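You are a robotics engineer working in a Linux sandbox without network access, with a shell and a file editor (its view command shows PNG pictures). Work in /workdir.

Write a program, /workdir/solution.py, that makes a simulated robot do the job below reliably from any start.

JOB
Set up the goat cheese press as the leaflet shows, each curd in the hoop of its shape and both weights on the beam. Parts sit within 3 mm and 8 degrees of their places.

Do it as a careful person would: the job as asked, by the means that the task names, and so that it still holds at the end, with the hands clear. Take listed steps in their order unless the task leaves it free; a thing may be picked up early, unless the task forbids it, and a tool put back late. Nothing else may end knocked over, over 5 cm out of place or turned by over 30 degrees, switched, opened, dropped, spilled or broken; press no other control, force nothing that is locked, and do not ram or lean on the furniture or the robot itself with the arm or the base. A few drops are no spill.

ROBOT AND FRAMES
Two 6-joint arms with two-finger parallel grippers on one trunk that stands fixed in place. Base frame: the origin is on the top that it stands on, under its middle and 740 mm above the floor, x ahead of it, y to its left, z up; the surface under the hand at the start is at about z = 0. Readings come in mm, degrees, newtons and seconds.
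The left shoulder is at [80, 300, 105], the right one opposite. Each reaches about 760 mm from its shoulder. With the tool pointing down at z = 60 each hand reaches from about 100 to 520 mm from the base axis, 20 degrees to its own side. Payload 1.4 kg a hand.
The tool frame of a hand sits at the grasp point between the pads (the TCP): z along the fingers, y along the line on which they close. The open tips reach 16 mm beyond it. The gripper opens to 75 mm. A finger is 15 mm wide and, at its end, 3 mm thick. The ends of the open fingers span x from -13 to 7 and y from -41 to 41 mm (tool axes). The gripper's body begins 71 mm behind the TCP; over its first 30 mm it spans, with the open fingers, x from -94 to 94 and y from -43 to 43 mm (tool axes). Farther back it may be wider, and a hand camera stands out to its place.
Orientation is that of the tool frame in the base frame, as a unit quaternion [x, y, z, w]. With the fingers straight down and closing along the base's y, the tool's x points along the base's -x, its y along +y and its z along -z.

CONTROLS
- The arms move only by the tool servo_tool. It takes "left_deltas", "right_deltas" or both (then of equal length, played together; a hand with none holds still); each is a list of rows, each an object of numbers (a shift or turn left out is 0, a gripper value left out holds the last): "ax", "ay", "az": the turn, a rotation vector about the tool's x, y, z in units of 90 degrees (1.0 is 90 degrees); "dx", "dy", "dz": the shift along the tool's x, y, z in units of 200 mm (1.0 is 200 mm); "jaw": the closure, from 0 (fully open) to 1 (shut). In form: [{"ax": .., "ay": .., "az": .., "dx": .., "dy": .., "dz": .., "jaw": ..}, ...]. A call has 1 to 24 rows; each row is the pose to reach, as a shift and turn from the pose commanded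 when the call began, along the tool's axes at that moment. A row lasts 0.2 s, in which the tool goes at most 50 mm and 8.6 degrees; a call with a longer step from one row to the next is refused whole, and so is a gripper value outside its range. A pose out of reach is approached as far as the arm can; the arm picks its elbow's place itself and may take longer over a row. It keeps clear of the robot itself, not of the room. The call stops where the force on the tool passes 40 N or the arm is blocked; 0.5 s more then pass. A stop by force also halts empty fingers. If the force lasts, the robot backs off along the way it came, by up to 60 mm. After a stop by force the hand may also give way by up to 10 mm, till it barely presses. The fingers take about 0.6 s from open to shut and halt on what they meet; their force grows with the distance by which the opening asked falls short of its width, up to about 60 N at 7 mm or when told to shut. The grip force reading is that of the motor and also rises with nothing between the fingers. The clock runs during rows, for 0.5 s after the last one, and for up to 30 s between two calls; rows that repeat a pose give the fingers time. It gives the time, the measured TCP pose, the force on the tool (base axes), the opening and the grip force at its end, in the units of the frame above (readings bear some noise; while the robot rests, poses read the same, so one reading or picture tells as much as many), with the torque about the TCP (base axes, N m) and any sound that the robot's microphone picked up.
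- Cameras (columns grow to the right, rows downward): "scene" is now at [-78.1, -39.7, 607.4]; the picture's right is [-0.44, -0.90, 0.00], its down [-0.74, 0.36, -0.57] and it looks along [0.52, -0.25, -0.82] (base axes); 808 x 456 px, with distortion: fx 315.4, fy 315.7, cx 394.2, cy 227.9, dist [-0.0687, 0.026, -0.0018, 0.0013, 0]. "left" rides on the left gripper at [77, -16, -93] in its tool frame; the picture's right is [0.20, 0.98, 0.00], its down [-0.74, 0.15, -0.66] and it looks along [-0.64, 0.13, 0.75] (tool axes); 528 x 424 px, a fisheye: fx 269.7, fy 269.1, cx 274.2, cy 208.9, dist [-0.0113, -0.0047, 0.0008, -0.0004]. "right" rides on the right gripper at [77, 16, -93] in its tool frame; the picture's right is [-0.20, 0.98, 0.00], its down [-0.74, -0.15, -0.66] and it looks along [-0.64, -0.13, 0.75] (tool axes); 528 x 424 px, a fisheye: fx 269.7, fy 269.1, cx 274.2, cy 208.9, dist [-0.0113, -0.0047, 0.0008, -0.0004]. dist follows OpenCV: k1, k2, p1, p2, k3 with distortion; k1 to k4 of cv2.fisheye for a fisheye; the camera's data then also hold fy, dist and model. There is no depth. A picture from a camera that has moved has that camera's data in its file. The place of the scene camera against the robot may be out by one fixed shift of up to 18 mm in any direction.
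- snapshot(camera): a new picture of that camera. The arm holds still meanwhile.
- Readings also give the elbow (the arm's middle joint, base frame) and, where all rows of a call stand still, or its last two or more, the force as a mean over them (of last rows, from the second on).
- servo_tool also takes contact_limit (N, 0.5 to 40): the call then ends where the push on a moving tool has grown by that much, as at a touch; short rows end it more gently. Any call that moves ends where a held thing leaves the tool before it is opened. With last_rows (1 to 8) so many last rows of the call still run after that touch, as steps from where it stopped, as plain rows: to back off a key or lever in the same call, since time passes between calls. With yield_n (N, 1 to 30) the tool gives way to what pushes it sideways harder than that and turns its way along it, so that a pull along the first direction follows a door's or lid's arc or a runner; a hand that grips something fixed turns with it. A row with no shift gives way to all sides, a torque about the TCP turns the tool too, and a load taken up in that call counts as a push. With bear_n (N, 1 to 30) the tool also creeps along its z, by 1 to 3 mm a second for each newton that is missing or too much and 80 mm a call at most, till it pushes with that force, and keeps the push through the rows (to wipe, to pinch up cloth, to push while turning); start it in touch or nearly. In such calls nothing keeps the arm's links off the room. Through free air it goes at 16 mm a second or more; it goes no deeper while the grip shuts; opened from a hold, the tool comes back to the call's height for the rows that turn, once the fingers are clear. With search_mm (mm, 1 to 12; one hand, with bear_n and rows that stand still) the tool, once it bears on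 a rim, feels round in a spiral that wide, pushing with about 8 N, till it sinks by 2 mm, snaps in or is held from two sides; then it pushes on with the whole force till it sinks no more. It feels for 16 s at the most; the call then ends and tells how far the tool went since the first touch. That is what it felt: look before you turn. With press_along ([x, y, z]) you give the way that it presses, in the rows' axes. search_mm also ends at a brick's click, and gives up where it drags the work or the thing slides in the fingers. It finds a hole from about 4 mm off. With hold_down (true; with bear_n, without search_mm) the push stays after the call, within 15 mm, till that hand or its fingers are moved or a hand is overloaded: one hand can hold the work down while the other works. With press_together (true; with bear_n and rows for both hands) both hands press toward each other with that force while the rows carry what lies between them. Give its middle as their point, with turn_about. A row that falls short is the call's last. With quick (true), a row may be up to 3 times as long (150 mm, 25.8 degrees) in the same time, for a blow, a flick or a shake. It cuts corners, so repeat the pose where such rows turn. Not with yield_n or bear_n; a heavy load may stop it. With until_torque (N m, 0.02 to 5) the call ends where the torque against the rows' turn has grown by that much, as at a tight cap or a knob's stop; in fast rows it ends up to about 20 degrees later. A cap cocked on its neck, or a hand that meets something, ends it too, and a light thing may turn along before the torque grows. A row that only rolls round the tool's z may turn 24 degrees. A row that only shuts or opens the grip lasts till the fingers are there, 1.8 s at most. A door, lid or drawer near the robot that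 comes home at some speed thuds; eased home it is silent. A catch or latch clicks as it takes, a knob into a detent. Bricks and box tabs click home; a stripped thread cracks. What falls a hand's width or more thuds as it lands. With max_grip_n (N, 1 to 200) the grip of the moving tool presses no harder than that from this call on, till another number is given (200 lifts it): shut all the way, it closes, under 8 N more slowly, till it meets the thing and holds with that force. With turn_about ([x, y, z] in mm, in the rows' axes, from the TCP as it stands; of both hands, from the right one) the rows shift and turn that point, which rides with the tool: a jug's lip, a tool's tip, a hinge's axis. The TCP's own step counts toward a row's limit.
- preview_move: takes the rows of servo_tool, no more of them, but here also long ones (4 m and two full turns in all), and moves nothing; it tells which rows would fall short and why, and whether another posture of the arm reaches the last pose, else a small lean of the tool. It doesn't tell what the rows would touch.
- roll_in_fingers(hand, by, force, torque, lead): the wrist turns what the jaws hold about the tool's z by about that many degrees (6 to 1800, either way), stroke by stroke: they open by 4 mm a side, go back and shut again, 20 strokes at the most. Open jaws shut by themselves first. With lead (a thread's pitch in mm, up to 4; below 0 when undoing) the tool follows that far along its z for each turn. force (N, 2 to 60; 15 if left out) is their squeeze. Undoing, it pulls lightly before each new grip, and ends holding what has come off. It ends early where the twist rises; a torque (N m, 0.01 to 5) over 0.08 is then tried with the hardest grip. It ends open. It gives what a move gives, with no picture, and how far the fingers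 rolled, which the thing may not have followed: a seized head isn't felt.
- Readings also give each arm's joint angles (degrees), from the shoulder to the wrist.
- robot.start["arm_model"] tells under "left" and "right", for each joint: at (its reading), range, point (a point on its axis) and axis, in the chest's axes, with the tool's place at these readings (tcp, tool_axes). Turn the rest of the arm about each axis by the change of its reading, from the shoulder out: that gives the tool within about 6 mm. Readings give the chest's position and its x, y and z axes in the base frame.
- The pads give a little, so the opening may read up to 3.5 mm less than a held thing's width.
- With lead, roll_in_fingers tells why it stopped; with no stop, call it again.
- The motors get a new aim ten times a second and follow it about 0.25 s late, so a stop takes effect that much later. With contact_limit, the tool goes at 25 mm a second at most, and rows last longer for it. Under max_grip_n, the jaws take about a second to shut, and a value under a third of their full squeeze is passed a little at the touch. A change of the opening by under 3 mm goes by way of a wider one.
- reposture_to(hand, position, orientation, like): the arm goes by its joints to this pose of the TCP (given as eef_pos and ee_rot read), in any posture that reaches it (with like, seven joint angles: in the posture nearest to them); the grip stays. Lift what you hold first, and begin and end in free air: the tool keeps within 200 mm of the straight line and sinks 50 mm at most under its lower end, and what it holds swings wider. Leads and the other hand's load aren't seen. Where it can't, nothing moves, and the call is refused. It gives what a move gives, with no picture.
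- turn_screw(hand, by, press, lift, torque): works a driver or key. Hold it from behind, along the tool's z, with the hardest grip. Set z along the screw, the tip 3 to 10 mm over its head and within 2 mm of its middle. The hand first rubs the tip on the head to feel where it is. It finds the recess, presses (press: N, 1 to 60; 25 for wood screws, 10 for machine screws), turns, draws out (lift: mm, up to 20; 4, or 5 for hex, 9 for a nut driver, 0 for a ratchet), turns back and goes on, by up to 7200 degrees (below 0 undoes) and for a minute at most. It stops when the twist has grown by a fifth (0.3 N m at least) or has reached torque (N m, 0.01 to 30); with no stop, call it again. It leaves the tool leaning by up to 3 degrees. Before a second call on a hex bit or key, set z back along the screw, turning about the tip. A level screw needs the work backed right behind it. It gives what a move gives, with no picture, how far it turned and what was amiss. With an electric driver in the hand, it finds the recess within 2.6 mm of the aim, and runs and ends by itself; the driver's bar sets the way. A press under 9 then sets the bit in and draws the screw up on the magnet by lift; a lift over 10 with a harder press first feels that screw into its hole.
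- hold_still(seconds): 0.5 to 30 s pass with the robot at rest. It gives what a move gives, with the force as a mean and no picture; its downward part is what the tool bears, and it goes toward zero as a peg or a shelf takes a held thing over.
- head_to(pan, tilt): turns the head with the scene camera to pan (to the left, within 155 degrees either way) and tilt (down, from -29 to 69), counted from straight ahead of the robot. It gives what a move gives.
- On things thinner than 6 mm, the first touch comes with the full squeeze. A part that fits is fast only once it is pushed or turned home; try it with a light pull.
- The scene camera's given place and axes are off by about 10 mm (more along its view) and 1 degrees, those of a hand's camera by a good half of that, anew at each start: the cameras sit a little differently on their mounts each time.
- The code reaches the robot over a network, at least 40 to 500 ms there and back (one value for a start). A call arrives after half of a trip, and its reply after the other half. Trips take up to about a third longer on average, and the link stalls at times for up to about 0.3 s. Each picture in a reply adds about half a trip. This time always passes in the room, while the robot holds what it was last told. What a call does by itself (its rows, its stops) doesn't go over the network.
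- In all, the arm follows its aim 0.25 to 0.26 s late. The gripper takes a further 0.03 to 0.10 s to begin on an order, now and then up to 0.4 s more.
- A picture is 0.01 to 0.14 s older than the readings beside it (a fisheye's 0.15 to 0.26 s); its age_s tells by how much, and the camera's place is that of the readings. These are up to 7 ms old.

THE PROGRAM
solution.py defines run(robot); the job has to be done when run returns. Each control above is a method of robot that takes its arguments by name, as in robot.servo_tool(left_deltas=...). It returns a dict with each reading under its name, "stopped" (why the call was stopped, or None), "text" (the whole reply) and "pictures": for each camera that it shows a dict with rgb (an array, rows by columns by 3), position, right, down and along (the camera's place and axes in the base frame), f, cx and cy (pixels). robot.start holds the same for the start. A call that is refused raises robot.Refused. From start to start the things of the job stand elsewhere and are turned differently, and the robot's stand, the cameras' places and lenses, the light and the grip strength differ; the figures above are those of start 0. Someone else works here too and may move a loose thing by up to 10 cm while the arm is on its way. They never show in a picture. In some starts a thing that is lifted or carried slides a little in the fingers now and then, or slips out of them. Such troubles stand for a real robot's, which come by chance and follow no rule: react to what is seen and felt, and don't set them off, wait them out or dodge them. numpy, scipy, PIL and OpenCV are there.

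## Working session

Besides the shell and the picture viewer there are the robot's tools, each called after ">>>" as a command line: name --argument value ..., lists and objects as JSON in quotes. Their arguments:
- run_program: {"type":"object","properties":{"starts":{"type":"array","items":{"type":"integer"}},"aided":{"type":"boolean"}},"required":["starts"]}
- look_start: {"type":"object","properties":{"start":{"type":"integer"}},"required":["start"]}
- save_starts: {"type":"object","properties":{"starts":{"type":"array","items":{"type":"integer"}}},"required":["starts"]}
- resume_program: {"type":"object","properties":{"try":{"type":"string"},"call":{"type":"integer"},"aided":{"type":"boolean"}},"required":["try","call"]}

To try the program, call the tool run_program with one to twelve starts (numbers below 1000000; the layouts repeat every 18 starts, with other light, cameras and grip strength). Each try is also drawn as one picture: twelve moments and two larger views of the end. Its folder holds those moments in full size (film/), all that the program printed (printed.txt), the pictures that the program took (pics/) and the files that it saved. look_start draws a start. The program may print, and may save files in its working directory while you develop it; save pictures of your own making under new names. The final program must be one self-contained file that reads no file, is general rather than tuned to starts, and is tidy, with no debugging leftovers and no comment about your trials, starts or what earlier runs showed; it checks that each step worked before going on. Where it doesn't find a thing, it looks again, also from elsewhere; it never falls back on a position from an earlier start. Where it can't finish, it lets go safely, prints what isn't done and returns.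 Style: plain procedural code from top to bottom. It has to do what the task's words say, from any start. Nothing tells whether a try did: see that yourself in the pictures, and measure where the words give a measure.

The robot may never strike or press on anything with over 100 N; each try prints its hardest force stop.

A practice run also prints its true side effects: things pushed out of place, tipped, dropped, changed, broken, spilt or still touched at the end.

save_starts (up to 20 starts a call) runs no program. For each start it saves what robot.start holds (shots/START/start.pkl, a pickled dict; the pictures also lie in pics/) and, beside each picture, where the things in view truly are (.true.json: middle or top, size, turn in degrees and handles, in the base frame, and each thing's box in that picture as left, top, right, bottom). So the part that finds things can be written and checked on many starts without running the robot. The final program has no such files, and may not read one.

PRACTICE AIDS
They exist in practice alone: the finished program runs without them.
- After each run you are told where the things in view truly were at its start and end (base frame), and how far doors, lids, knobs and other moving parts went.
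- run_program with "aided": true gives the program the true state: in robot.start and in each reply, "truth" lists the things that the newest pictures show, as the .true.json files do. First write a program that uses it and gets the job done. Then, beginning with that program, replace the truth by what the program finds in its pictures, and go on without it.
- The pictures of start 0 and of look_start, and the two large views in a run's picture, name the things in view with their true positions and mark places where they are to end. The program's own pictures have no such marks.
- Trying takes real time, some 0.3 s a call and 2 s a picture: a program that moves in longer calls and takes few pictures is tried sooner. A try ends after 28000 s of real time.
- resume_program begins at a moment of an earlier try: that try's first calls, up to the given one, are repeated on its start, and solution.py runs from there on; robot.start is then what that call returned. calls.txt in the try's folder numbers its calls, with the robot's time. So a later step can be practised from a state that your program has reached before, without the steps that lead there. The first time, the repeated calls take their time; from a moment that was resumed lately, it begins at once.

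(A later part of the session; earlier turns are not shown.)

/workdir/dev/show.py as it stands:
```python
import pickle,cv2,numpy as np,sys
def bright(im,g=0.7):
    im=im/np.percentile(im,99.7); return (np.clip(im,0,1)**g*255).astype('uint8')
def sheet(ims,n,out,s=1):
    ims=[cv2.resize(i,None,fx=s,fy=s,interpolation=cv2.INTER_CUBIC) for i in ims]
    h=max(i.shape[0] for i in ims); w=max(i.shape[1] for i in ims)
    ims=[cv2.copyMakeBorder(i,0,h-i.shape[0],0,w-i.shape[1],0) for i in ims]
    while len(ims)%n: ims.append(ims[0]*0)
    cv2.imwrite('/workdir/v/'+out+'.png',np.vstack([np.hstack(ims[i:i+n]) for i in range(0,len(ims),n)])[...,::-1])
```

```bash
cd /workdir/dev; cat p3_plan.py
```

```text
from p2_see import *


# ---------------------------------------------------------------- room and reach

def hand_pose(position, heading, tilt):
    """The tool with level closing line, its camera side away from the heading and its fingers tilted to it."""
    heading, tilt = np.broadcast_arrays(heading, tilt)
    return pose(turn(heading[..., None] * UP) @ turn(tilt[..., None] * [0, -1, 0]) @ TOOL_DOWN, position)


def gaps_to_things(W, points, radii, but, steep):
    """Distances of balls from the table and the things on it. Height above a thing counts steep times."""
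    steep = np.broadcast_to(steep, len(points))
    gaps = (points[:, 2] - radii) * steep
    for name, T in W['poses'].items():
        if name == W['held'] or name in but:
            continue
        model, local = MODELS[name], carry(inverse(T), points)
        near = np.flatnonzero((np.hypot(*local[:, :2].T) < model['radius'] + 45 + radii)
                              & (local[:, 2] < model['height'] + 45 + radii))
        for solid in model['solids']:
            out = local[near] @ solid['planes'][:, :3].T + solid['planes'][:, 3] + 0.4
            side, over = out[:, :-2].max(1), out[:, -2:].max(1)
            if solid['hole'] is not None:
                side = np.maximum(side, 0.4 - (local[near] @ solid['hole'][:, :3].T + solid['hole'][:, 3]).max(1))
            gap = np.hypot(np.maximum(side, 0), np.maximum(over, 0)) + np.minimum(np.maximum(side, over), 0)
            gaps[near] = np.minimum(gaps[near], np.maximum(gap - radii[near], (over - radii[near]) * steep[near]))
    return gaps


def gaps_to_segment(points, a, b):
    along = np.clip(((points - a) * (b - a)).sum(-1) / ((b - a) ** 2).sum(-1), 0, 1)
    return np.linalg.norm(points - a - along[..., None] * (b - a), axis=-1)


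def clearance(W, tools, opening, but=(), steep=1, load=None):
    """How far hand, forearm and load keep from all things and from the robot, for each tool pose."""
    balls = gripper_balls(opening)
    hand = carry(tools, balls[:, :3])
    shoulder, elbow, joint, wrist = np.moveaxis(forward(W['arm'], joints_for(W['arm'], tools)[0])[1], 1, 0)
    own = np.minimum.reduce([gaps_to_segment(hand, W['arm']['foot'], W['arm']['foot'] + UP * 100) - 48,
                             gaps_to_segment(hand, shoulder[:, None], elbow[:, None]) - 36,
                             np.hypot(hand[..., 0], hand[..., 1]) - 45]) - balls[:, 3]
    points = [hand, np.stack([joint, wrist] + [joint + (elbow - joint) * k for k in (0.2, 0.4, 0.6)], 1)]
    radii = [balls[:, 3], np.full(5, 36)]
    if load is not None:
        points.append(carry(tools, load))
        radii.append(np.zeros(len(load)))
        own = np.hstack([own, gaps_to_segment(points[-1], W['arm']['foot'], W['arm']['foot'] + UP * 100) - 48])
    points, radii = np.concatenate(points, 1), np.tile(np.concatenate(radii), len(tools))
    gaps = gaps_to_things(W, points.reshape(-1, 3), radii, but, np.where(radii < 3.5, steep, 1)).reshape(len(tools), -1)
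    return np.minimum(gaps.min(1), own.min(1))


def load_points(W):
    return carry(W['poses'][W['held']], MODELS[W['held']]['skin']) if W['held'] else None


def leaned_to_reach(W, tools, room=2.5 * DEG, pivot=np.zeros(3), axis=None):
    """Tool poses leaned outward as little as brings them within reach, and the leans (inf: no lean does).

    They turn about a pivot in the tool frame, round the given axis or else square to the way out."""
    tools, leaned = tools.copy(), np.full(len(tools), np.inf)
    axes = np.cross(unit((tools[:, :3, 3] - W['arm']['foot']) * [1, 1, 0]), UP)
    axes = axes if axis is None else np.sign(axes @ axis)[:, None] * axis
    for leans in np.split(np.r_[0:10:0.5, 10:61] * DEG, [1, 26]):
        todo = np.flatnonzero(np.isinf(leaned))
        if len(todo):
            turns = turn((axes[todo, None] * leans[:, None]).reshape(-1, 3)).reshape(len(todo), -1, 3, 3)
            about = (tools[todo] @ pose(np.eye(3), pivot))[:, None]
            tries = pose(turns @ about[..., :3, :3], about[..., :3, 3]) @ pose(np.eye(3), -pivot)
            fits = joints_to_read(W, tries)[1] > np.broadcast_to(room, len(tools))[todo, None]
            tools[todo] = tries[np.arange(len(todo)), fits.argmax(1)]
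            leaned[todo] = np.where(fits.any(1), leans[fits.argmax(1)], np.inf)
    return tools, leaned


# ---------------------------------------------------------------- ways

def polar(W, T):
    """A tool pose as radius, bearing and height round the arm's foot, and three angles from straight down."""
    x, y, _ = T[:3, 3] - W['arm']['foot']
    bearing = np.arctan2(y, x)
    angles = Rotation.from_matrix(turn(-bearing * UP) @ T[:3, :3] @ TOOL_DOWN).as_euler('ZYX')
    return np.r_[np.hypot(x, y), bearing, T[2, 3], angles]


def from_polar(W, c):
    axes = turn(c[..., 1:2] * UP) @ Rotation.from_euler('ZYX', c[..., 3:]).as_matrix() @ TOOL_DOWN
    place = np.stack([c[..., 0] * np.cos(c[..., 1]), c[..., 0] * np.sin(c[..., 1]), c[..., 2]], -1)
    return pose(axes, place + W['arm']['foot'])


def leg_length(a, b):
    return np.linalg.norm((b - a) * [1, (a[0] + b[0]) / 2, 1, 130, 130, 130])


def try_way(W, keys, opening, margin):
    """The poses along a way through key points, their clearance, and by how much it beats the margin."""
    legs = [np.linspace(a, b, int(leg_length(a, b) / 12) + 2)[1:] for a, b in zip(keys, keys[1:])]
    tools = from_polar(W, np.vstack([keys[:1]] + legs))
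    gone = np.r_[0, np.cumsum(np.linalg.norm(np.diff(tools[:, :3, 3], axis=0), axis=1))]
    rooms = joints_to_read(W, tools[[0, -1]])[1] - 1e-4
    tools, leans = leaned_to_reach(W, tools, np.minimum.reduce(
        [np.full(len(gone), 2.5 * DEG), rooms[0] + gone * 1e-3, rooms[1] + (gone[-1] - gone) * 1e-3]))
    if np.isinf(leans).any():
        return tools, None, -1e3
    gaps = clearance(W, tools, opening, load=load_points(W))
    needed = np.minimum(margin, np.minimum(gaps[0] + 0.15 * gone, gaps[-1] + 0.15 * (gone[-1] - gone)) - 1.5)
    return tools, gaps, (gaps - needed).min()


def plan_way(W, goal, opening):
    """Tool poses and clearances along a free way: low with a load, high without. None if there is none."""
    a, b = polar(W, tool_pose(W)), polar(W, goal)
    margin, ways = 13 if W['held'] else 18, [(0, [a, b])] if leg_length(a, b) < 70 else []
    low = min(a[2], b[2])
    for height in np.r_[low + np.array([0, 14, 30, 50, 75, 105]), 170, 195, 215] if W['held'] else (110, 150, 190, 215):
        up_a, up_b = (np.r_[c[:2], max(c[2], height), c[3:]] for c in (a, b))
        price = 3 * height if W['held'] else -0.5 * height
        ways.append((price, [a, up_a, up_b, b]))
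        for share in (0, 0.25, 0.5, 0.75, 1):
            for radius in (150, 190, 240, 300, 360, 420):
                via = np.r_[radius, a[1] + (b[1] - a[1]) * share, height, a[3:] + (b[3:] - a[3:]) * share]
                ways.append((price + 40, [a, up_a, via, up_b, b]))
        for radius in (170, 300, 360, 420):
            ways.append((price + 80, [a, up_a, np.r_[radius, up_a[1], height, up_a[3:]],
                                      np.r_[radius, up_b[1], height, up_b[3:]], up_b, b]))
        for side in (-125, 125) if W['held'] else ():
            beside = polar(W, pose(goal[:3, :3], goal[:3, 3] + (goal @ W['poses'][W['held']])[:3, 1] * side))
            beside[2] = up_b[2]
            ways.append((price + 20, [a, up_a, beside, up_b, b]))
    best = (None, None, 6 - margin)
    for _, keys in sorted(ways, key=lambda way: way[0] + sum(map(leg_length, way[1], way[1][1:]))):
        best = max(best, try_way(W, keys, opening, margin), key=lambda way: way[2])
        if best[2] >= 0:
            break
    return best[:2]


def viewpoint(W, point, nearest=165):
    """A free tool pose, little turned from the present one, from which the camera looks steeply down on a point."""
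    swing, tilt, distance = np.array(np.meshgrid(np.arange(-180, 180, 20), (-15, 0, 15), nearest + np.arange(0, 180, 25))).reshape(3, -1)
    tools = hand_pose(np.zeros(3), yaw_of(tool_pose(W) @ pose(TOOL_DOWN, np.zeros(3))) + swing * DEG, tilt * DEG)
    seen = carry(W['mount'], np.outer(distance, unit(np.array([0, -0.4, 1]))))
    tools[:, :3, 3] = point - np.einsum('nij,nj->ni', tools[:, :3, :3], seen)
    costs = np.abs(swing) / 40 + distance / 30 + tilt / 12 + 99 * (joints_to_read(W, tools)[1] < 3 * DEG)
    best = np.argsort(costs)[:120]
    return tools[best[(costs[best] + np.maximum(22 - clearance(W, tools[best], W['opening']), 0)).argmin()]]


# ---------------------------------------------------------------- grasps

# For each kind of part: how high over its foot the fingertips end, the squeeze in N, the gap
# on each side of it on the way in and on letting go, and how far it goes down into its seat while held.
GRIPS = {'tray': (6.5, 200, 7, 3.5, 8), 'plate': (2.8, 25, 7, 3, 4), 'hoop': (28.0, 20, 7, 3.5, 8),
         'curd': (14.0, 14, 8, 3.5, 12), 'follower': (18.0, 30, 9, 4, 12), 'beam': (2.8, 200, 8, 5, 41),
         'weight': (6.0, 200, 8, 4, 24)}
FINGERTIPS = np.array([(7, 0, 16.5), (-5, 0, 16)])
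HOVER = 36.0


def kind_of(name):
    return name.split()[-1]


def holds_of(name):
    """Ways to hold a part: (place along its y, heading, width, height of the fingertips, drawback)."""
    kind, low = kind_of(name), GRIPS[kind_of(name)][0]
    around = np.arange(24) * 15 * DEG
    if kind == 'tray':
        return [(y, heading, 4, low, 0) for y in (-48.3, 48.3) for heading in (0, np.pi)]
    if kind == 'beam':
        return [(0, heading, 48, low, 0) for heading in (0, np.pi)]
    if kind in ('weight', 'follower'):
        return [(0, heading, 54.7 if kind == 'weight' else 21.8, low, 0) for heading in around]
    a, b = np.array(SHAPES[name.split()[0]][:2]) - 4.3 * (kind == 'curd')
    if not name.startswith('oval'):
        return [(0, heading, 2 * a, low, 0) for heading in (around if name.startswith('round') else around[::6])]
    holds = []
    for heading in around[::6]:
        for skew in (0, -18 * DEG, 18 * DEG):
            width = 2 * np.hypot(a * np.sin(heading + skew), b * np.cos(heading + skew))
            by_boss = kind == 'plate' and width > 60
            holds.append((0, heading + skew, round(width - 8 * by_boss, 1), 8.8 if by_boss else low,
                          7 * (skew != 0) + 3 * (width > 55) + 6 * (width > 65)))
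    return holds


def grasps_of(name):
    """Tool poses in a part's frame with the fingers round it, the widths between them and their drawbacks."""
    y, heading, width, low, drawback, tilt = np.array(
        [(*hold, tilt) for hold in holds_of(name) for tilt in range(-20, 51, 5)]).T
    tools = hand_pose(np.zeros(3), heading, tilt * DEG)
    tools[:, :3, 3] = -np.einsum('nij,nj->ni', tools[:, :3, :3], np.c_[0.5 + tilt / 30, 0 * tilt, 12 + 0 * tilt])
    tools[:, 1, 3] += y
    tools[:, 2, 3] += low - carry(tools, FINGERTIPS)[..., 2].min(1)
    return tools, width, drawback + 0.11 * np.abs(tilt)


def backed_off(tools, height):
    """Tool poses drawn back along the fingers till they have risen by height."""
    return pose(tools[..., :3, :3], tools[..., :3, 3] + tools[..., :3, 2] * height / tools[..., 2, 2:3])


def lifted(tools, height):
    return pose(tools[..., :3, :3], tools[..., :3, 3] + UP * height)


def ease(W, name, stages, opening):
    """How easy it is for the hand to pass through stages of poses; below 0 it can't."""
    _, first, index = np.unique(stages[0].reshape(-1, 16).round(2) + 0.0, axis=0, return_index=True, return_inverse=True)
    stages = [tools[first] for tools in stages]
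    room = np.min([joints_to_read(W, tools)[1] for tools in stages], axis=0) / DEG
    scores, fit = np.full(len(room), -99.0), np.flatnonzero(room > 1)
    if len(fit):
        gap = np.min([clearance(W, tools[fit], opening, [name], 4) for tools in stages], axis=0)
        twist = np.abs(joints_for(W['arm'], stages[0][fit])[0][:, 5]) / DEG
        scores[fit] = np.where(gap > 1.5, 6 * np.log(np.clip(gap, 1, 16)) + 3 * np.log(np.minimum(room[fit], 8))
                               + (120 - twist) / 80, gap - 50)
    return scores[index.ravel()]


def ease_of_setting(W, name, tools, clear, width):
    """How easy it is to set a part down with the tool at these poses, coming from clear above."""
    highest = lifted(tools, (clear + 6) if kind_of(name) != 'beam' else 8)
    opening = min(width + 2 * GRIPS[kind_of(name)][3], 75)
    return ease(W, name, [tools, (tools + highest) / 2, highest, backed_off(tools, 15)], opening)


def choose_grasp(W, name, goals, clear):
    """The best grasp (in the part's frame) and its width for bringing a part to one of some poses, or None."""
    tools, widths, drawbacks = grasps_of(name)
    scores = -drawbacks
    for width in np.unique(widths):
        same = np.flatnonzero(widths == width)
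        picks = W['poses'][name] @ tools[same]
        stages = [picks, backed_off(picks, 18), backed_off(picks, HOVER), lifted(picks, 4)]
        taking = ease(W, name, stages, min(width + 2 * GRIPS[kind_of(name)][2], 75))
        scores[same] += np.where(taking > 0, taking, -1e3)
        same = same[taking > 0]
        if len(same):
            places = (goals[None] @ tools[same, None]).reshape(-1, 4, 4)
            setting = ease_of_setting(W, name, places, clear, width).reshape(len(same), -1).max(1)
            scores[same] += np.where(setting > 0, 1.5 * setting, -1e3)
    best = scores.argmax()
    return (tools[best], widths[best]) if scores[best] > -100 else None


def turned_alike(name, T):
    """All poses in which a part looks as it does at T."""
    period = MODELS[name]['symmetry'] or 15 * DEG
    return T @ pose(turn(np.outer(np.arange(0, 2 * np.pi - 1e-3, period), UP)), np.zeros(3))
```

```bash
cd /workdir/dev; cat p4_job.py
```

```text
from p3_plan import *


# ---------------------------------------------------------------- moving and looking

def read_pose(reply, hand='right'):
    return pose(Rotation.from_quat(reply[hand + '_ee_rot']).as_matrix(), reply[hand + '_eef_pos'])


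def note_reading(W, reading):
    """Takes in a new reading. The play in the joints is forgotten as the arm moves."""
    moved = step_of(inverse(W['reading']) @ reading)
    keep = np.exp(-np.linalg.norm(moved[:3]) / 60 - np.linalg.norm(moved[3:]) / (15 * DEG) - 0.05)
    W['cov'][PLAY, :] *= keep
    W['cov'][:, PLAY] *= keep
    W.update(shaken(W, PLAY, PLAY_SPREAD * (1 + 2 * W['load']) * np.sqrt(1 - keep ** 2)),
             play=W['play'] * keep, reading=reading)


def row_to(start, goal):
    step = step_of(inverse(start) @ goal) / np.repeat([200, 90 * DEG], 3)
    return dict(zip(('dx', 'dy', 'dz', 'ax', 'ay', 'az'), step.tolist()))


def servo(W, rows, **options):
    """One call of the right arm. Gives why it was stopped, if it was."""
    try:
        reply = W['robot'].servo_tool(right_deltas=rows, **options)
    except W['robot'].Refused as refusal:
        return str(refusal)
    note_reading(W, read_pose(reply))
    W['opening'], W['force'] = reply['right_opening'], np.array(reply['right_force'])
    return reply['stopped']


def set_jaws(W, opening, squeeze=200):
    return servo(W, [{'jaw': float(np.clip(1 - opening / 75, 0, 1))}] * 2, max_grip_n=squeeze)


def drive(W, tools, paces, **options):
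    """Moves through true tool poses from the present one on, at so many mm a row. Gives why it was stopped."""
    q = joints_to_read(W, tools)[0]
    q[0] = joints_for(W['arm'], W['reading'])[0]
    readings = forward(W['arm'], q)[0]
    steps = step_of(inverse(readings[:-1]) @ readings[1:])
    lengths = np.maximum(np.linalg.norm(steps[:, :3], axis=1), np.linalg.norm(steps[:, 3:], axis=1) * 5.5 / DEG)
    gone = np.cumsum(lengths) - lengths / 2
    paces = np.minimum(np.broadcast_to(paces, len(q))[1:], 7 + 0.7 * np.minimum(gone, lengths.sum() - gone))
    times = np.r_[0, np.cumsum(lengths / paces + 1e-6)]
    ticks = np.linspace(0, times[-1], int(np.ceil(times[-1])) + 1)[1:]
    goals = forward(W['arm'], np.stack([np.interp(np.r_[ticks, ticks[-1]], times, joint) for joint in q.T], -1))[0]
    start = readings[0]
    for some in np.array_split(goals, (len(goals) - 1) // 24 + 1):
        stopped, start = servo(W, [row_to(start, goal) for goal in some], **options), some[-1]
        if stopped or np.linalg.norm((W['reading'] - start)[:3, 3]) > 20:
            return stopped or 'fell short'
    return None


def glide(W, goal, pace=10, **options):
    """Moves in a straight line, leaning only where the arm's reach asks for it."""
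    start = tool_pose(W)
    step = step_of(inverse(start) @ goal)
    shares = np.linspace(0, 1, int(np.linalg.norm(step[:3]) / 6) + 2)
    return drive(W, leaned_to_reach(W, start @ nudge(shares[:, None] * step), 0.2 * DEG)[0], pace, **options)


def miss(W, goal):
    """How far the tool is from a pose, in mm at a finger's length."""
    step = step_of(inverse(goal) @ tool_pose(W))
    return max(np.linalg.norm(step[:3]), np.linalg.norm(step[3:]) * 60)


def settle(W, goal, within=0.6, **options):
    """Glides to a pose and makes up for what the soft joints leave of the way."""
    for _ in range(3):
        if miss(W, goal) < within:
            break
        stopped = glide(W, goal, **options)
        if stopped:
            return stopped
    return None


def travel(W, goal):
    """Goes to a pose by a free way. Gives what kept it from that, if anything."""
    tools, gaps = plan_way(W, goal, W['opening'])
    if tools is None:
        return 'no free way'
    ways = unit(np.diff(tools[:, :3, 3], axis=0))
    bends = np.r_[0, np.linalg.norm(np.diff(ways, axis=0), axis=1), 0]
    bends = np.convolve(np.minimum(bends, 1), [0.3, 0.7, 1, 0.7, 0.3])[2:-2]
    paces = np.clip(gaps * 1.6, 12, 26 if W['held'] else 34) / (1 + 1.5 * np.minimum(bends, 1))
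    return drive(W, tools, paces)


def take_view(W):
    view = view_of(W['robot'].snapshot(camera='right')['pictures']['right'])
    note_reading(W, view['given'] @ inverse(W['given mount']))
    return view


def check_tray_ends(W, view):
    """Only its rings tell the tray's ends apart, so each picture adds its vote on which way round it lies."""
    both = [match_part(with_part(W, 'tray', W['poses']['tray'] @ upright(0, 0, 0, yaw), FREE / 30), view, 'tray')
            for yaw in (0, np.pi)]
    if None not in both:
        W['tray votes'] += both[0]['support'] - both[1]['support']
        if W['tray votes'] < 0:
            W.update({**both[1]['state'], 'tray votes': -W['tray votes']})


def look(W, seek=()):
    """Takes a picture, brings all that it shows up to date and seeks the named parts if they are missing.

    Gives the names of the parts that were matched."""
    view = take_view(W)
    state, matches = follow_parts(W, view)
    standing = [convincing(match) for name, match in matches.items() if match and name != W['held']]
    if sum(standing) < len(standing) / 2:
        other = follow_parts(shaken(W, PLAY, spread(4, 1.2)), view)
        if sum(map(convincing, other[1].values())) > sum(map(convincing, matches.values())) + 1:
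            state, matches = other
    W.update(state)
    matched = {name for name, match in matches.items() if convincing(match)}
    for name, match in matches.items():
        if name in matched or match is None or name == 'leaflet':
            continue
        if name == W['held']:
            looser = slid(W, 5, 7)
        elif name in W['seated']:
            looser = shaken(W, SLOTS[name], spread([1.5, 1.5, 1], 2))
        else:
            looser = shaken(W, SLOTS[name], spread([6, 6, 0], [0, 0, 8]))
        again = match_part(looser, view, name)
        steep = unit(camera_pose(W)[:3, 3] - part_pose(W, name)[:3, 3])[2] > 0.5
        if convincing(again) and (again['support'] > SURE_FIT or again['support'] > match['support'] + 0.15):
            W.update(again['state'])
            matched.add(name)
        elif match['support'] < 0.5 and match['share'] > 0.55 and steep and name != W['held'] and name not in W['seated']:
            W['missing'] = W['missing'] | {name}
            seek = [*seek, name]
    for _ in range(2):
        wanted = [name for name in NAMES if name in seek and not is_known(W, name)]
        W.update(find_parts(W, view, wanted) if wanted else {})
        found = {name for name in wanted if is_known(W, name)}
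        matched |= found
        if not found:
            break
    if 'tray' in matched - W['seated'] - {W['held']}:
        check_tray_ends(W, view)
    return matched


# Where the hand stands to look over the table: radius, bearing, height and its heading from straight out.
LOOKOUTS = [(300, 0, 205, 0), (290, 42, 205, 0), (210, 62, 195, -20), (200, 20, 195, 75), (200, -20, 195, -75),
            (210, -62, 195, 20), (330, -48, 205, 0), (380, -20, 205, 20), (380, 35, 205, -20), (300, 70, 205, -60),
            (300, -70, 205, 60), (180, 0, 190, 0)]


def lookout(W, place):
    radius, bearing, height, heading = place
    return leaned_to_reach(W, from_polar(W, np.array([[radius, bearing * DEG, height, heading * DEG, 0, 0]])), 5 * DEG)[0][0]


def search(W, names):
    """Looks from place to place till all the named parts are found. Tells whether they are."""
    places = LOOKOUTS
    if len(names) == 1 and names[0] in W['poses']:
        places = sorted(places, key=lambda place: np.linalg.norm(
            carry(lookout(W, place), np.array([[-60, 0, 160]]))[0, :2] - W['poses'][names[0]][:2, 3]))
    for place in places:
        if all(is_known(W, name) for name in names):
            break
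        if not travel(W, lookout(W, place)):
            look(W, names)
    return all(is_known(W, name) for name in names)


def start_up(robot):
    """Parks the left arm, finds how the camera sits on the right hand and raises that hand."""
    start = robot.start
    view = view_of(start['pictures']['right'])
    deviations = np.r_[CAL_SPREAD, PLAY_SPREAD, np.zeros(6 * len(NAMES))]
    W = dict(robot=robot, arm=read_arm(start), reading=read_pose(start), opening=start['right_opening'],
             cal=CAL_MEAN, play=np.zeros(6), cov=np.diag(deviations ** 2), load=0.0,
             poses={}, missing=set(), seated=set(), held=None)
    W['tray votes'] = 0.0
    W['given mount'] = inverse(W['reading']) @ view['given']
    W['mount'], support = fit_mount(W, view)

    left = read_pose(start, 'left')
    step = step_of(inverse(left) @ hand_pose(np.array([340, 320, 240]), 0.0, 25 * DEG))
    count = int(max(np.linalg.norm(step[:3]) / 25, np.linalg.norm(step[3:]) / (5 * DEG))) + 1
    robot.servo_tool(left_deltas=[row_to(np.eye(4), nudge(step * (i + 1) / count)) for i in range(count)])

    here = polar(W, tool_pose(W))
    glide(W, lookout(W, (here[0], here[1] / DEG, 205, here[3] / DEG)), 20)
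    mount, other = fit_mount(W, take_view(W))
    W['mount'] = mount if other > support else W['mount']
    return W


# ---------------------------------------------------------------- the seats

PLATE_TOP, HOOP_FOOT, HOOP_HEIGHT, CURD_HEIGHT, FOLLOWER_HEIGHT, RING_HEIGHT = 15.0, 7.2, 50.0, 30.0, 40.0, 3.5
STACK = {'plate': 0.0, 'hoop': HOOP_FOOT, 'curd': PLATE_TOP, 'follower': PLATE_TOP + CURD_HEIGHT}
BEAM_FOOT = SLAB_TOP + TRAY_FLOOR + STACK['follower'] + FOLLOWER_HEIGHT


def level(T):
    return upright(*T[:3, 3], yaw_of(T))


def seat_of(W, name):
    """The pose in which a part belongs, going by the part that holds it in place."""
    kind, base = kind_of(name), level(W['poses']['base'])
    if kind == 'tray':
        return base @ upright(0, 0, SLAB_TOP, 0 if base[1, 0] < 0 else np.pi)
    if kind == 'beam':
        return base @ upright(0, 0, BEAM_FOOT)
    if kind == 'weight':
        beam = level(W['poses']['beam'])
        return beam @ upright(PEG_PLACE * np.sign(beam[1, 0]) * (1 if name.startswith('first') else -1), 0, 16)
    shape, tray = name.split()[0], level(W['poses']['tray'])
    seat = upright(*carry(tray, np.array([[RING_PLACES[shape], 0, 0]]))[0, :2],
                   base[2, 3] + SLAB_TOP + TRAY_FLOOR + STACK[kind], yaw_of(tray))
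    if kind == 'plate':
        return seat
    holder = W['poses'][shape + (' plate' if kind == 'hoop' else ' hoop')]
    off = seat[:2, 3] - holder[:2, 3]
    period = MODELS[name]['symmetry']
    twist = wrap(yaw_of(holder) - yaw_of(seat), period) if period else 0
    return upright(*(holder[:2, 3] + off * min(1, 0.4 / np.linalg.norm(off))), seat[2, 3], yaw_of(seat) + twist)


def seat_error(W, name):
    """How far a part is from its seat: sideways and in height (mm), in tilt and in turn (degrees)."""
    T, seat, period = part_pose(W, name), seat_of(W, name), MODELS[name]['symmetry']
    return np.array([np.linalg.norm(T[:2, 3] - seat[:2, 3]), T[2, 3] - seat[2, 3], tilt_of(T) / DEG,
                     wrap(yaw_of(T) - yaw_of(seat), period) / DEG if period else 0])


def is_seated(W, name):
    return (np.abs(seat_error(W, name)) < [2.8, 2.2, 3.5, 6.5]).all()


def letting_go_pose(W, name, in_hand):
    """The seat, raised as far as the fingertips need to stay clear of a hoop's rim or a ring of the tray."""
    seat, kind = seat_of(W, name), kind_of(name)
    if kind not in ('plate', 'curd', 'follower'):
        return seat
    rim = RING_HEIGHT if kind == 'plate' else HOOP_FOOT + HOOP_HEIGHT + 2 - STACK[kind]
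    return raised(seat, max(0, rim - carry(inverse(in_hand), FINGERTIPS)[:, 2].min()))


def seat_goals(W, name, in_hand=None):
    """All poses in which a part may be let go over its seat."""
    in_hand = inverse(grasps_of(name)[0][4]) if in_hand is None else in_hand
    goal = letting_go_pose(W, name, in_hand)
    return turned_alike(name, goal)


def resting_goals(W, name):
    """Free places within easy reach where a part can be put down to be taken up anew."""
    here, radius = part_pose(W, name)[:2, 3], MODELS[name]['radius']
    spots = []
    if kind_of(name) == 'curd' and is_known(W, 'board'):
        spots = carry(W['poses']['board'], np.array([(x, 0, BOARD_TOP) for x in (-80, 0, 80)]))
        gaps = gaps_to_things(W, spots + UP * 15, np.zeros(3), [name, 'board'], 9)
        spots = list(spots[(gaps > radius + 20) & (np.linalg.norm(spots[:, :2] - here, axis=1) > 40)])
    table = from_polar(W, np.array([(r, a * DEG, 0, 0, 0, 0) for r in range(170, 440, 30) for a in range(-72, 66, 6)]))[:, :3, 3]
    table = table[gaps_to_things(W, table + UP * 12, np.zeros(len(table)), [name], 99) > min(radius + 14, 44)]
    spots += list(table[np.argsort(np.linalg.norm(table[:, :2] - here, axis=1))][:24:3])
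    goals = np.array([upright(*spot, yaw) for spot in spots for yaw in np.arange(12) * 30 * DEG] + [W['origin']])
    skin = carry(goals, MODELS[name]['skin'][::2] + UP * 6).reshape(-1, 3)
    gaps = np.minimum(gaps_to_things(W, skin, np.zeros(len(skin)), [name], 9), np.hypot(*(skin - W['arm']['foot']).T[:2]) - 70)
    return goals[np.r_[gaps.reshape(len(goals), -1).min(1)[:-1] > 8, True]]


# ---------------------------------------------------------------- taking and setting down

def release(W, width, gap, deviations):
    """Opens the fingers a little; the part that they held now stands by itself."""
    name = W['held']
    W.update(with_part(W, name, part_pose(W, name), deviations), held=None, load=0.0)
    set_jaws(W, width + 2 * gap)


def lose(W):
    """The part has left the fingers and has to be found again."""
    name = W['held']
    T = part_pose(W, name)
    W.update(with_part(W, name, upright(*T[:2, 3], 0, yaw_of(T)), FREE), held=None, load=0.0)
    W['missing'] = W['missing'] | {name}
    set_jaws(W, 75)


def still_held(W):
    return W['opening'] > W['width'] - max(2.5, W['width'] / 4)


def pick_up(W, name):
    """Takes a part and lifts it a little. Tells whether it is in the hand."""
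    _, squeeze, gap, _, depth = GRIPS[kind_of(name)]
    for _ in range(4):
        W['origin'] = W['poses'][name]
        chosen = choose_grasp(W, name, seat_goals(W, name), depth) or choose_grasp(W, name, resting_goals(W, name), 0)
        if chosen is None:
            print(f'No way to take the {name} where it is.')
            return False
        (grasp, width), planned = chosen, W['poses'][name]
        opening = min(width + 2 * gap, 75)
        if abs(W['opening'] - opening) > 2:
            set_jaws(W, opening)
        if travel(W, backed_off(planned @ grasp, HOVER)):
            return False
        seen = name in look(W, [name])
        if not is_known(W, name):
            return False
        moved = step_of(inverse(planned) @ W['poses'][name])
        if MODELS[name]['symmetry'] == 0:
            W['poses'][name] = W['poses'][name] @ upright(0, 0, 0, -moved[5])
        elif abs(moved[5]) > 6 * DEG:
            continue
        if np.linalg.norm(moved[:3]) < 9:
            break
    else:
        return False

    settle(W, backed_off(W['poses'][name] @ grasp, HOVER), 2.5)
    planned = W['poses'][name]
    stopped = glide(W, backed_off(planned @ grasp, 3), contact_limit=18)
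    look(W, [name])
    if stopped or not is_known(W, name) or np.linalg.norm((W['poses'][name] - planned)[:3, 3]) > 5:
        glide(W, backed_off(tool_pose(W), HOVER))
        return False
    settle(W, W['poses'][name] @ grasp, 0.7)
    in_hand = inverse(tool_pose(W)) @ W['poses'][name]
    set_jaws(W, 0, squeeze)
    if not width - 5 < W['opening'] < width + 3 or W['opening'] < 1:
        set_jaws(W, opening)
        W.update(shaken(W, SLOTS[name], spread([3, 3, 0], [0, 0, 6])))
        glide(W, backed_off(tool_pose(W), HOVER))
        return False

    in_hand[1, 3] = inverse(grasp)[1, 3]
    W['seated'].discard(name)
    W.update(with_part(W, name, in_hand, spread(0.3, [0.5, 0.5, 2])), held=name, load=MODELS[name]['mass'],
             width=W['opening'])
    W.update(slid(W, 1.2, 2))
    ground = part_pose(W, name)[2, 3]
    glide(W, lifted(tool_pose(W), depth + 8) if ground > SLAB_TOP - 3 else backed_off(tool_pose(W), 14))
    if still_held(W):
        look(W)
        return True
    lose(W)
    return False


def tool_for(W, goal):
    """The tool pose that gives the held part a pose, leaned a little where that is out of reach."""
    in_hand = W['poses'][W['held']]
    axis = goal[:3, 0] if W['held'] == 'beam' else None
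    return leaned_to_reach(W, (goal @ inverse(in_hand))[None], 1.0 * DEG, in_hand[:3, 3], axis)[0][0]


def nearest_alike(name, goal, T):
    """Of the poses that look like goal, the one that is turned least from T."""
    period = MODELS[name]['symmetry']
    twist = yaw_of(T) - yaw_of(goal)
    return goal @ upright(0, 0, 0, twist - wrap(twist, period) if period else twist)


def set_in_seat(W, name, planned):
    """Lines the held part up over its seat, lowers it and lets go. Tells whether it came to that."""
    _, _, _, gap, depth = GRIPS[kind_of(name)]

    def goal(height):
        return raised(nearest_alike(name, letting_go_pose(W, name, W['poses'][name]), planned), height)
    if travel(W, tool_for(W, goal(depth + 10))) or not still_held(W):
        return False
    for _ in range(3):
        W.update(slid(W, 1, 2))
        for height in (depth + 10, *[depth + 3] * 4):
            look(W)
            off = part_pose(W, name)[:3, 3] - goal(depth + 3)[:3, 3]
            if height < depth + 5 and np.hypot(*off[:2]) < 0.6 and miss(W, tool_for(W, goal(depth + 3))) < 1.5:
                break
            if np.hypot(*off[:2]) > 5:
                settle(W, tool_for(W, goal(max(depth + 3 + off[2], depth + 10))), 2)
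            settle(W, tool_for(W, goal(depth + 3)), 0.4)
            if not still_held(W):
                return False
        heights = np.linspace(depth + 3, -0.5, int(depth / 4) + 2)
        stopped = drive(W, np.array([tool_for(W, goal(height)) for height in heights]), 5, contact_limit=18)
        W.update(shaken(W, PLAY, spread(1.5, 0.5)))
        look(W)
        if part_pose(W, name)[2, 3] - goal(0)[2, 3] < (4 if kind_of(name) in ('plate', 'tray') else 3):
            break
        glide(W, tool_for(W, goal(depth + 8)))
    else:
        return False
    release(W, W['width'], gap, spread([1.2, 1.2, 0.3], [0.4, 0.4, 2]))
    W['poses'][name] = upright(*W['poses'][name][:2, 3], seat_of(W, name)[2, 3], yaw_of(W['poses'][name]))
    W['seated'].add(name)
    return True


def set_aside(W, name):
    """Puts the held part down on a free place."""
    goals = resting_goals(W, name)
    scores = ease_of_setting(W, name, goals @ inverse(W['poses'][name]), 8, W['width'])
    goal = goals[(scores - np.linalg.norm(goals[:, :2, 3] - W['arm']['foot'][:2], axis=1) / 60).argmax()]
    travel(W, tool_for(W, raised(goal, 16)))
    if not still_held(W):
        return
    look(W)
    glide(W, tool_for(W, raised(goal, -0.5)), 5, contact_limit=18)
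    release(W, W['width'], GRIPS[kind_of(name)][2], FREE * [0.04, 0.04, 1, 1, 1, 0.2])
    W['poses'][name] = upright(*W['poses'][name][:2, 3], goal[2, 3], yaw_of(W['poses'][name]))


def withdraw(W):
    """Draws the open fingers back from a part."""
    tool = tool_pose(W)
    ways = [np.array([move(tool, height) for height in (10, 20, 30, 42)]) for move in (backed_off, lifted)]
    glide(W, max(ways, key=lambda way: clearance(W, leaned_to_reach(W, way)[0], W['opening'])[1:].min())[-1], 12)


def put_in_place(W, name):
    """Brings one part to its seat, trying again where it slips, moves or sits wrongly."""
    for _ in range(8):
        if not search(W, [name]) or not search(W, ['base']):
            return False
        if not pick_up(W, name):
            continue
        goals = seat_goals(W, name, W['poses'][name])
        scores = ease_of_setting(W, name, goals @ inverse(W['poses'][name]), GRIPS[kind_of(name)][4], W['width'])
        if not (scores.max() > 0 and set_in_seat(W, name, goals[scores.argmax()])) and still_held(W):
            set_aside(W, name)
        if W['held']:
            lose(W)
        withdraw(W)
        if name in W['seated']:
            travel(W, viewpoint(W, carry(W['poses'][name], UP[None] * MODELS[name]['height'])[0]))
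        look(W, [name])
        if name in W['seated'] and is_seated(W, name):
            return True
    return False


STEPS = (['tray'] + [f'{shape} {kind}' for kind in STACK for shape in ('square', 'round', 'oval')]
         + ['beam', 'first weight', 'second weight'])


def run(robot):
    W = start_up(robot)
    search(W, NAMES)
    for i, name in enumerate(STEPS):
        if not put_in_place(W, name):
            print('Not done:', ', '.join(STEPS[i:]))
            break
    travel(W, lookout(W, LOOKOUTS[1]))
```

```bash
cd /workdir/dev; cat dbg.py; cat lg.sh; cat lk.py; cat zoom.py; cat ed.py; cat ../solution.py
```

```text
"""dev wrapper: logs calls, pickles states and pictures"""
import os,time,pickle,traceback,functools
import p4_job as J
from p4_job import *
from t_see import short,err,TN
LOG=open('dbg.txt','w',buffering=1); G=dict(all={},n=0,pic=0,truth={},t0=time.time(),t=0)
def say(*a): print(*a,file=LOG)
def f(a,d=1): return '['+' '.join(f'{x:.{d}f}' for x in np.ravel(a))+']'
def dump(W): return {k:v for k,v in W.items() if k!='robot'}
class Proxy:
    def __init__(s,r): s.r=r; s.start=r.start; s.Refused=r.Refused
    def __getattr__(s,k):
        def call(**kw):
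            out=getattr(s.r,k)(**kw); G['n']+=1; G['t']=out.get('t',G['t'])
            if out.get('truth'): G['truth']=out['truth']; G['all'].update({t['name']:t for t in out['truth']})
            if k=='snapshot': G['last']=out['pictures'].get('right')
            elif 'right_deltas' in kw:
                rows=kw['right_deltas']; r=rows[-1]; o={a:b for a,b in kw.items() if a!='right_deltas'}
                say(f"  #{G['n']} t{G['t']:.0f} {len(rows)}r {np.linalg.norm([r.get(a,0)*200 for a in('dx','dy','dz')]):.1f}mm",r.get('jaw',''),o or '','->',f(out['right_eef_pos']),'F',f(out['right_force']),'op',out['right_opening'],out['right_gripper_force'],'STOP '+str(out['stopped']) if out['stopped'] else '',*[l for l in out['text'].split('\n') if any(w in l.lower() for w in('sound','short','heard','thud','click'))])
            return out
        return call
def wrap_(name,after=None):
    fn=getattr(J,name)
    @functools.wraps(fn)
    def g(W,*a,**k):
        if after is None: say(f"{name} {a[0] if a and isinstance(a[0],str) else ''} (call {G['n']}, real {time.time()-G['t0']:.0f}s)")
        if name=='put_in_place': pickle.dump(dump(W),open(f"state_{G['n']}.pkl",'wb'))
        pre=pickle.dumps(dump(W)) if name=='look' else None
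        out=fn(W,*a,**k)
        if after: after(W,out,pre,a)
        else: say(f"{name} -> {out}")
        return out
    setattr(J,name,g)
_fp=J.follow_parts
def fp(W,view):
    out=_fp(W,view); G['ms']=out[1]; return out
J.follow_parts=fp
def after_look(W,out,pre,a):
    G['pic']+=1; pickle.dump(dict(pre=pickle.loads(pre),post=dump(W),pic=G['last'],truth=G['truth'],args=a),open(f"look_{G['pic']:03d}.pkl",'wb'))
    s=' '.join(f"{short(n)}{'' if convincing(m) else '+' if n in out else '!'}{m['support']*100:.0f}/{m['surprise']:.0f}" for n,m in G['ms'].items() if m)
    new=[short(n) for n in out if n not in G['ms']]
    say(f" L{G['pic']} {s}",'new '+','.join(new) if new else '','MISSING '+str(W['missing']) if W['missing'] else '','play',f(W['play'][:3]),f"tool {f(tool_pose(W)[:3,3])}")
    n=G.get('name')
    if n and is_known(W,n) and is_known(W,'base') and (W['held'] or n in W['seated']):
        T=part_pose(W,n); S=J.seat_of(W,n); s=f"    {short(n)} vs seat {f(T[:3,3]-S[:3,3])} {f(J.seat_error(W,n)[2:])}"
        if W['held']: s+=f" inhand {f(W['poses'][n][:3,3])} {f(turn_of(W['poses'][n][:3,:3]@G['R0'].T)/DEG) if 'R0' in G else ''}"; G.setdefault('R0',W['poses'][n][:3,:3])
        e,b=err(W,n,G['truth']) if G['truth'] else None,err(W,'base',G['truth']) if G['truth'] else None
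        if e is not None: t=min([t for t in G['truth'] if t['name']==TN[n]],key=lambda t:np.linalg.norm(T[:2,3]-t['centre'][:2])); s+=f" | truth z {t['foot_top_z']} tilt {t['tilt']} err {f(e-(b if b is not None else 0))}"
        say(s)
    if not W['held']: G.pop('R0',None)
wrap_('look',after_look)
for n in ('put_in_place','pick_up','set_in_seat','set_aside','lose','travel'): wrap_(n)
_pp=J.put_in_place
def pp(W,name):
    G['name']=name; out=_pp(W,name); print(name,out,f(J.seat_error(W,name)),f"call {G['n']}"); return out
J.put_in_place=pp
def true_error(W,n):
    tr={}
    for t in G['all'].values(): tr.setdefault(t['name'],[]).append(t)
    T=part_pose(W,n); t=min([t for t in G['truth'] if t['name']==TN[n]] or tr[TN[n]],key=lambda t:np.linalg.norm(T[:2,3]-t['centre'][:2])); b=tr[TN['base']][-1]
    B=upright(*b['centre'][:2],0,b['yaw']*DEG); k=kind_of(n); c=carry(inverse(B),np.array([t['centre']]))[0]
    u=RING_PLACES[n.split()[0]] if k in J.STACK else np.sign(c[0])*45 if k=='weight' else 0
    z=26+J.STACK[k] if k in J.STACK else {'tray':22,'beam':111,'weight':127}[k]; sy=MODELS[n]['symmetry']
    return np.array([c[0]-u,c[1],t['foot_top_z'][0]-z,t['tilt'],wrap((t['yaw']-b['yaw'])*DEG,sy)/DEG if sy else 0])
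_is=J.is_seated
def is_(W,n):
    out=_is(W,n)
    if not G['truth']: return out
    e=true_error(W,n); ok=np.hypot(*e[:2])<3.6 and abs(e[2])<2.2 and e[3]<3
    say(f"SEATED? {n} est {out} {f(J.seat_error(W,n))} true {ok} {f(e)}")
    return ok if G.get('cheat') else out
J.is_seated=is_
def guarded(fn,robot):
    try: fn(Proxy(robot))
    except Exception: say(traceback.format_exc()); print(traceback.format_exc()[-700:])
    print('real',round(time.time()-G['t0']),'sim',G['t'],'calls',G['n'],'looks',G['pic'])
#!/bin/bash
# lg.sh run 'from-pattern' nlines [all]
awk -v pat="$2" '$0~pat{p=1} p' /workdir/runs/$1/dbg.txt | if [ -n "$4" ]; then cat; else grep -vE "^travel  \(|^travel -> None|^  #[0-9]+ t[0-9]+ [0-9]+r [0-9.]+mm   ->.*[0-9] $"; fi | sed -e "s/{'max_grip_n': \([0-9]*\)}/g\1/; s/{'contact_limit': [0-9]*}/cl/; s/\(0\.[0-9][0-9][0-9]\)[0-9]*/\1/; s/stopped in row \([0-9]*\) (right hand): the force on the tool changed.*/touch r\1/; s/ play \[[^]]*\]//; s/(the readings are.*//" | cut -c1-175 | head -$3
"""python3 lk.py rundir 15,16 [pre|post] [scale] : overlay sheets"""
import os; os.environ['OMP_NUM_THREADS']='1'
import sys,pickle
from t_see import *
def load(d,i):
    L=pickle.load(open(f'../runs/{d}/look_{i:03d}.pkl','rb')); return L
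if __name__=='__main__':
    d=sys.argv[1]; ims=[]
    which=sys.argv[3] if len(sys.argv)>3 else 'post'
    sc=float(sys.argv[4]) if len(sys.argv)>4 else 1.5
    for i in map(int,sys.argv[2].split(',')):
        L=load(d,i); W=L[which if which!='raw' else 'post']; view=view_of(L['pic'])
        W['reading']=view['given']@inverse(W['given mount'])
        ims.append(overlay(W,view,L['pic'],sc,names=[n for n in W['poses'] if is_known(W,n)] if which!='raw' else ['leaflet']))
    sheet(ims,2 if len(ims)>1 else 1,'a')
from lk import *
def zoom(d,i,n,which='post',S=390,fit=True):
    L=load(d,i); W=L[which]; view=view_of(L['pic']); W['reading']=view['given']@inverse(W['given mount'])
    m=match_part(W,view,n); sa=m['seen_as'] if m and fit else pose_in_camera(W,n)
    e=visible_edges(W,view,n,sa); uv,nr,_=edge_slopes(view,e,sa); o,st=measure_edges(view,e,uv,nr,2); ex=np.minimum(np.linalg.norm(e['contrast'],axis=1),1)
    c=(uv.min(0)+uv.max(0))/2; h=(uv.max(0)-uv.min(0)).max()/2+8; k=S/2/h
    M=np.array([[k,0,S/2-k*c[0]],[0,k,S/2-k*c[1]]]); im=cv2.warpAffine(L['pic']['rgb'],M,(S,S),flags=cv2.INTER_CUBIC)
    im=(np.clip(im/np.percentile(im,99.5),0,1)**.8*255).astype('uint8'); im2=im.copy()
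    for u,n_,oo,s,x in zip(uv,nr,o,st,ex):
        p=M@np.r_[u,1]; col=(0,255,0) if abs(oo)<1.1 and s>.03+.08*x else (255,255,0) if s>.03+.08*x else (255,0,0)
        cv2.circle(im2,tuple(np.round(p*16).astype(int)),22,col,-1,cv2.LINE_AA,4)
    cv2.putText(im,f"{i} {short(n)} {m['support']*100:.0f}" if m else 'none',(4,16),0,.55,(255,255,0),1)
    return [im,im2]
if __name__=='__main__':
    FULL={short(n):n for n in NAMES}; ims=[]
    for a in sys.argv[2:]:
        i,n=a.split(':'); ims+=zoom(sys.argv[1],int(i),FULL[n])
    sheet(ims,4,'a')
def sub(f,a,b,n=1):
    s=open(f).read(); assert s.count(a)>=1,(f,a); assert n==0 or s.count(a)==n,(f,a,s.count(a)); open(f,'w').write(s.replace(a,b))
def between(f,a,b,new):
    s=open(f).read(); i=s.index(a); j=s.index(b,i+1) if b else len(s); open(f,'w').write(s[:i]+new+s[j:])
import os; os.environ['OMP_NUM_THREADS']='1'; os.environ['OPENBLAS_NUM_THREADS']='1'
import sys; sys.path.insert(0,'/workdir/dev')
import dbg
def run(robot):
    dbg.G['cheat']=True
    dbg.guarded(dbg.J.run,robot)
```

View /workdir/start0/pics/000_scene.png

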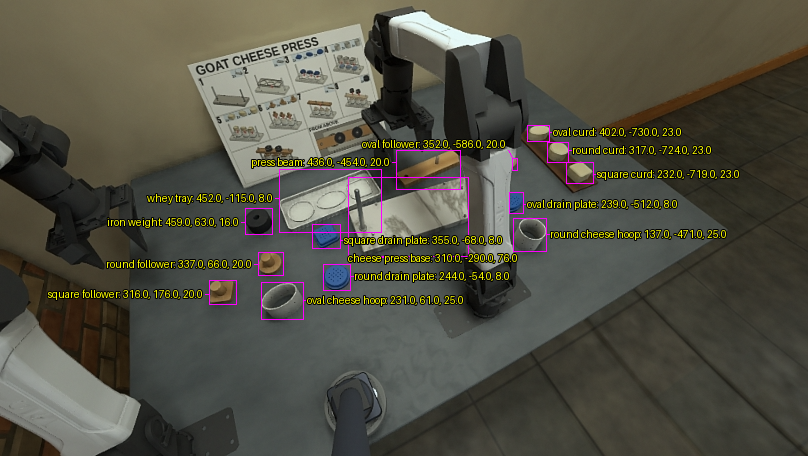

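```bash
cd /workdir; ls runs/008_start0 | head -20; ls runs/008_start0 | wc -l; grep -n "STOP" runs/008_start0/dbg.txt | cut -c1-420 | head -8; cat dev/t_see.py; ls shots; du -sh runs; df -h /workdir | tail -1
```

```text
calls.txt
dbg.txt
film
film.png
look_001.pkl
look_002.pkl
look_003.pkl
look_004.pkl
look_005.pkl
look_006.pkl
look_007.pkl
look_008.pkl
look_009.pkl
look_010.pkl
look_011.pkl
look_012.pkl
look_013.pkl
look_014.pkl
look_015.pkl
look_016.pkl
131
import sys,json,pickle,time,glob
from p2_see import *
from show import sheet
TN={'base':'cheese press base','tray':'whey tray','beam':'press beam','board':'curd board','leaflet':'cheese press leaflet','first weight':'iron weight','second weight':'iron weight'}
for s_ in SHAPES: TN.update({s_+' plate':s_+' drain plate',s_+' hoop':s_+' cheese hoop',s_+' curd':s_+' curd',s_+' follower':s_+' follower'})
def read_pose(r): return pose(Rotation.from_quat(r['right_ee_rot']).as_matrix(),r['right_eef_pos'])
def overlay(W,view,pic,scale=1.5,names=None):
    im=pic['rgb']/np.percentile(pic['rgb'],99.7); im=(np.clip(im,0,1)**.7*255).astype('uint8'); im=cv2.resize(im,None,fx=scale,fy=scale,interpolation=cv2.INTER_CUBIC)
    for n in names or W['poses']:
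        sa=pose_in_camera(W,n); e=visible_edges(W,view,n,sa)
        if len(e['points'])==0: continue
        uv,nr,_=edge_slopes(view,e,sa); o,st=measure_edges(view,e,uv,nr,2); ex=np.minimum(np.linalg.norm(e['contrast'],axis=1),1)
        for u,ok in zip(uv,(abs(o)<1.1)&(st>.03+.08*ex)): cv2.circle(im,tuple(np.round(((u+.5)*scale-.5)*16).astype(int)),16,(0,255,0) if ok else (255,0,0),-1,cv2.LINE_AA,4)
    return im
def err(W,n,truth):
    ts=[t for t in truth if t['name']==TN[n]]
    if not ts: return None
    T=part_pose(W,n); c=T[:3,3]+T[:3,2]*MODELS[n]['height']/2; t=min(ts,key=lambda t:np.hypot(*(c[:2]-t['centre'][:2]))); sy=MODELS[n]['symmetry']
    return np.r_[c-t['centre'],wrap(yaw_of(T)-t['yaw']*DEG,sy)/DEG if sy else 0]
def fresh(s):
    W=dict(arm=read_arm(s),cal=CAL_MEAN.copy(),load=0.,play=np.zeros(6),reading=read_pose(s),opening=s['right_opening'],poses={},held=None,missing=set())
    W['given mount']=W['mount']=inverse(W['reading'])@view_of(s['pictures']['right'])['given']
    d=np.zeros(STATE_SIZE); d[CAL]=CAL_SPREAD; d[PLAY]=PLAY_SPREAD; W['cov']=np.diag(d**2); return W

def short(n): return ''.join(w[0] for w in n.split()) if ' ' in n else n[:3]
if __name__=='__main__':
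  for i in eval(sys.argv[1]):
    s=pickle.load(open(f'../shots/{i}/start.pkl','rb')); L=pickle.load(open(f'../runs/00{4 if i==0 else 5}_start{i}/log.pkl','rb'))
    truth=list({(t['name'],tuple(t['centre'])):t for e in L for t in e['truth']}.values())
    W=fresh(s); W['mount'],sup=fit_mount(W,view_of(s['pictures']['right'])); ims=[]
    for e in eval('L'+sys.argv[2]):
        if e['label'] in('jaw','grip'): continue
        t0=time.time(); pic=e['pics']['right']; view=view_of(pic)
        W=loosened({**W,'reading':view['given']@inverse(W['given mount']),'opening':e['read']['right_opening'],'play':np.zeros(6)},PLAY,PLAY_SPREAD)
        W,ms=follow_parts(W,view); out=' '.join(f"{short(n)}{'' if convincing(m) else '!'}{m['support']*100:.0f}/{m['surprise']:.0f}" for n,m in ms.items() if m); t1=time.time()
        for _ in range(2):
            old=set(W['poses']); W=find_parts(W,view,[n for n in NAMES if not is_known(W,n)])
            if set(W['poses'])==old: break
            out+=' +'+','.join(short(n) for n in W['poses'] if n not in old)
        print(out,f'[{t1-t0:.1f} {time.time()-t1:.1f}s]',np.linalg.norm(W['play'][:3]).round(1),(np.linalg.norm(W['play'][3:])/DEG).round(2)); ims.append(overlay(W,view,pic)[:470])
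    es={n:err(W,n,truth) for n in W['poses'] if n not in('leaflet','board')}; es={n:e for n,e in es.items() if e is not None}
    A=np.array([[[1,0,-W['poses'][n][1,3]],[0,1,W['poses'][n][0,3]]] for n in es]).reshape(-1,3); b=np.array([e[:2] for e in es.values()]).ravel(); x=np.linalg.lstsq(A,b,rcond=None)[0]
    print('gauge',x.round(3),{short(n):r.round(1).tolist() for n,r in zip(es,(b-A@x).reshape(-1,2))},[n for n in NAMES if n not in W['poses']])
    sheet(ims[:4],2,'a')
0
1
10
11
12
13
14
15
16
17
2
3
4
5
6
7
8
9
1.1G	runs
/dev/vda        252G  2.5G   79G   4% /
```

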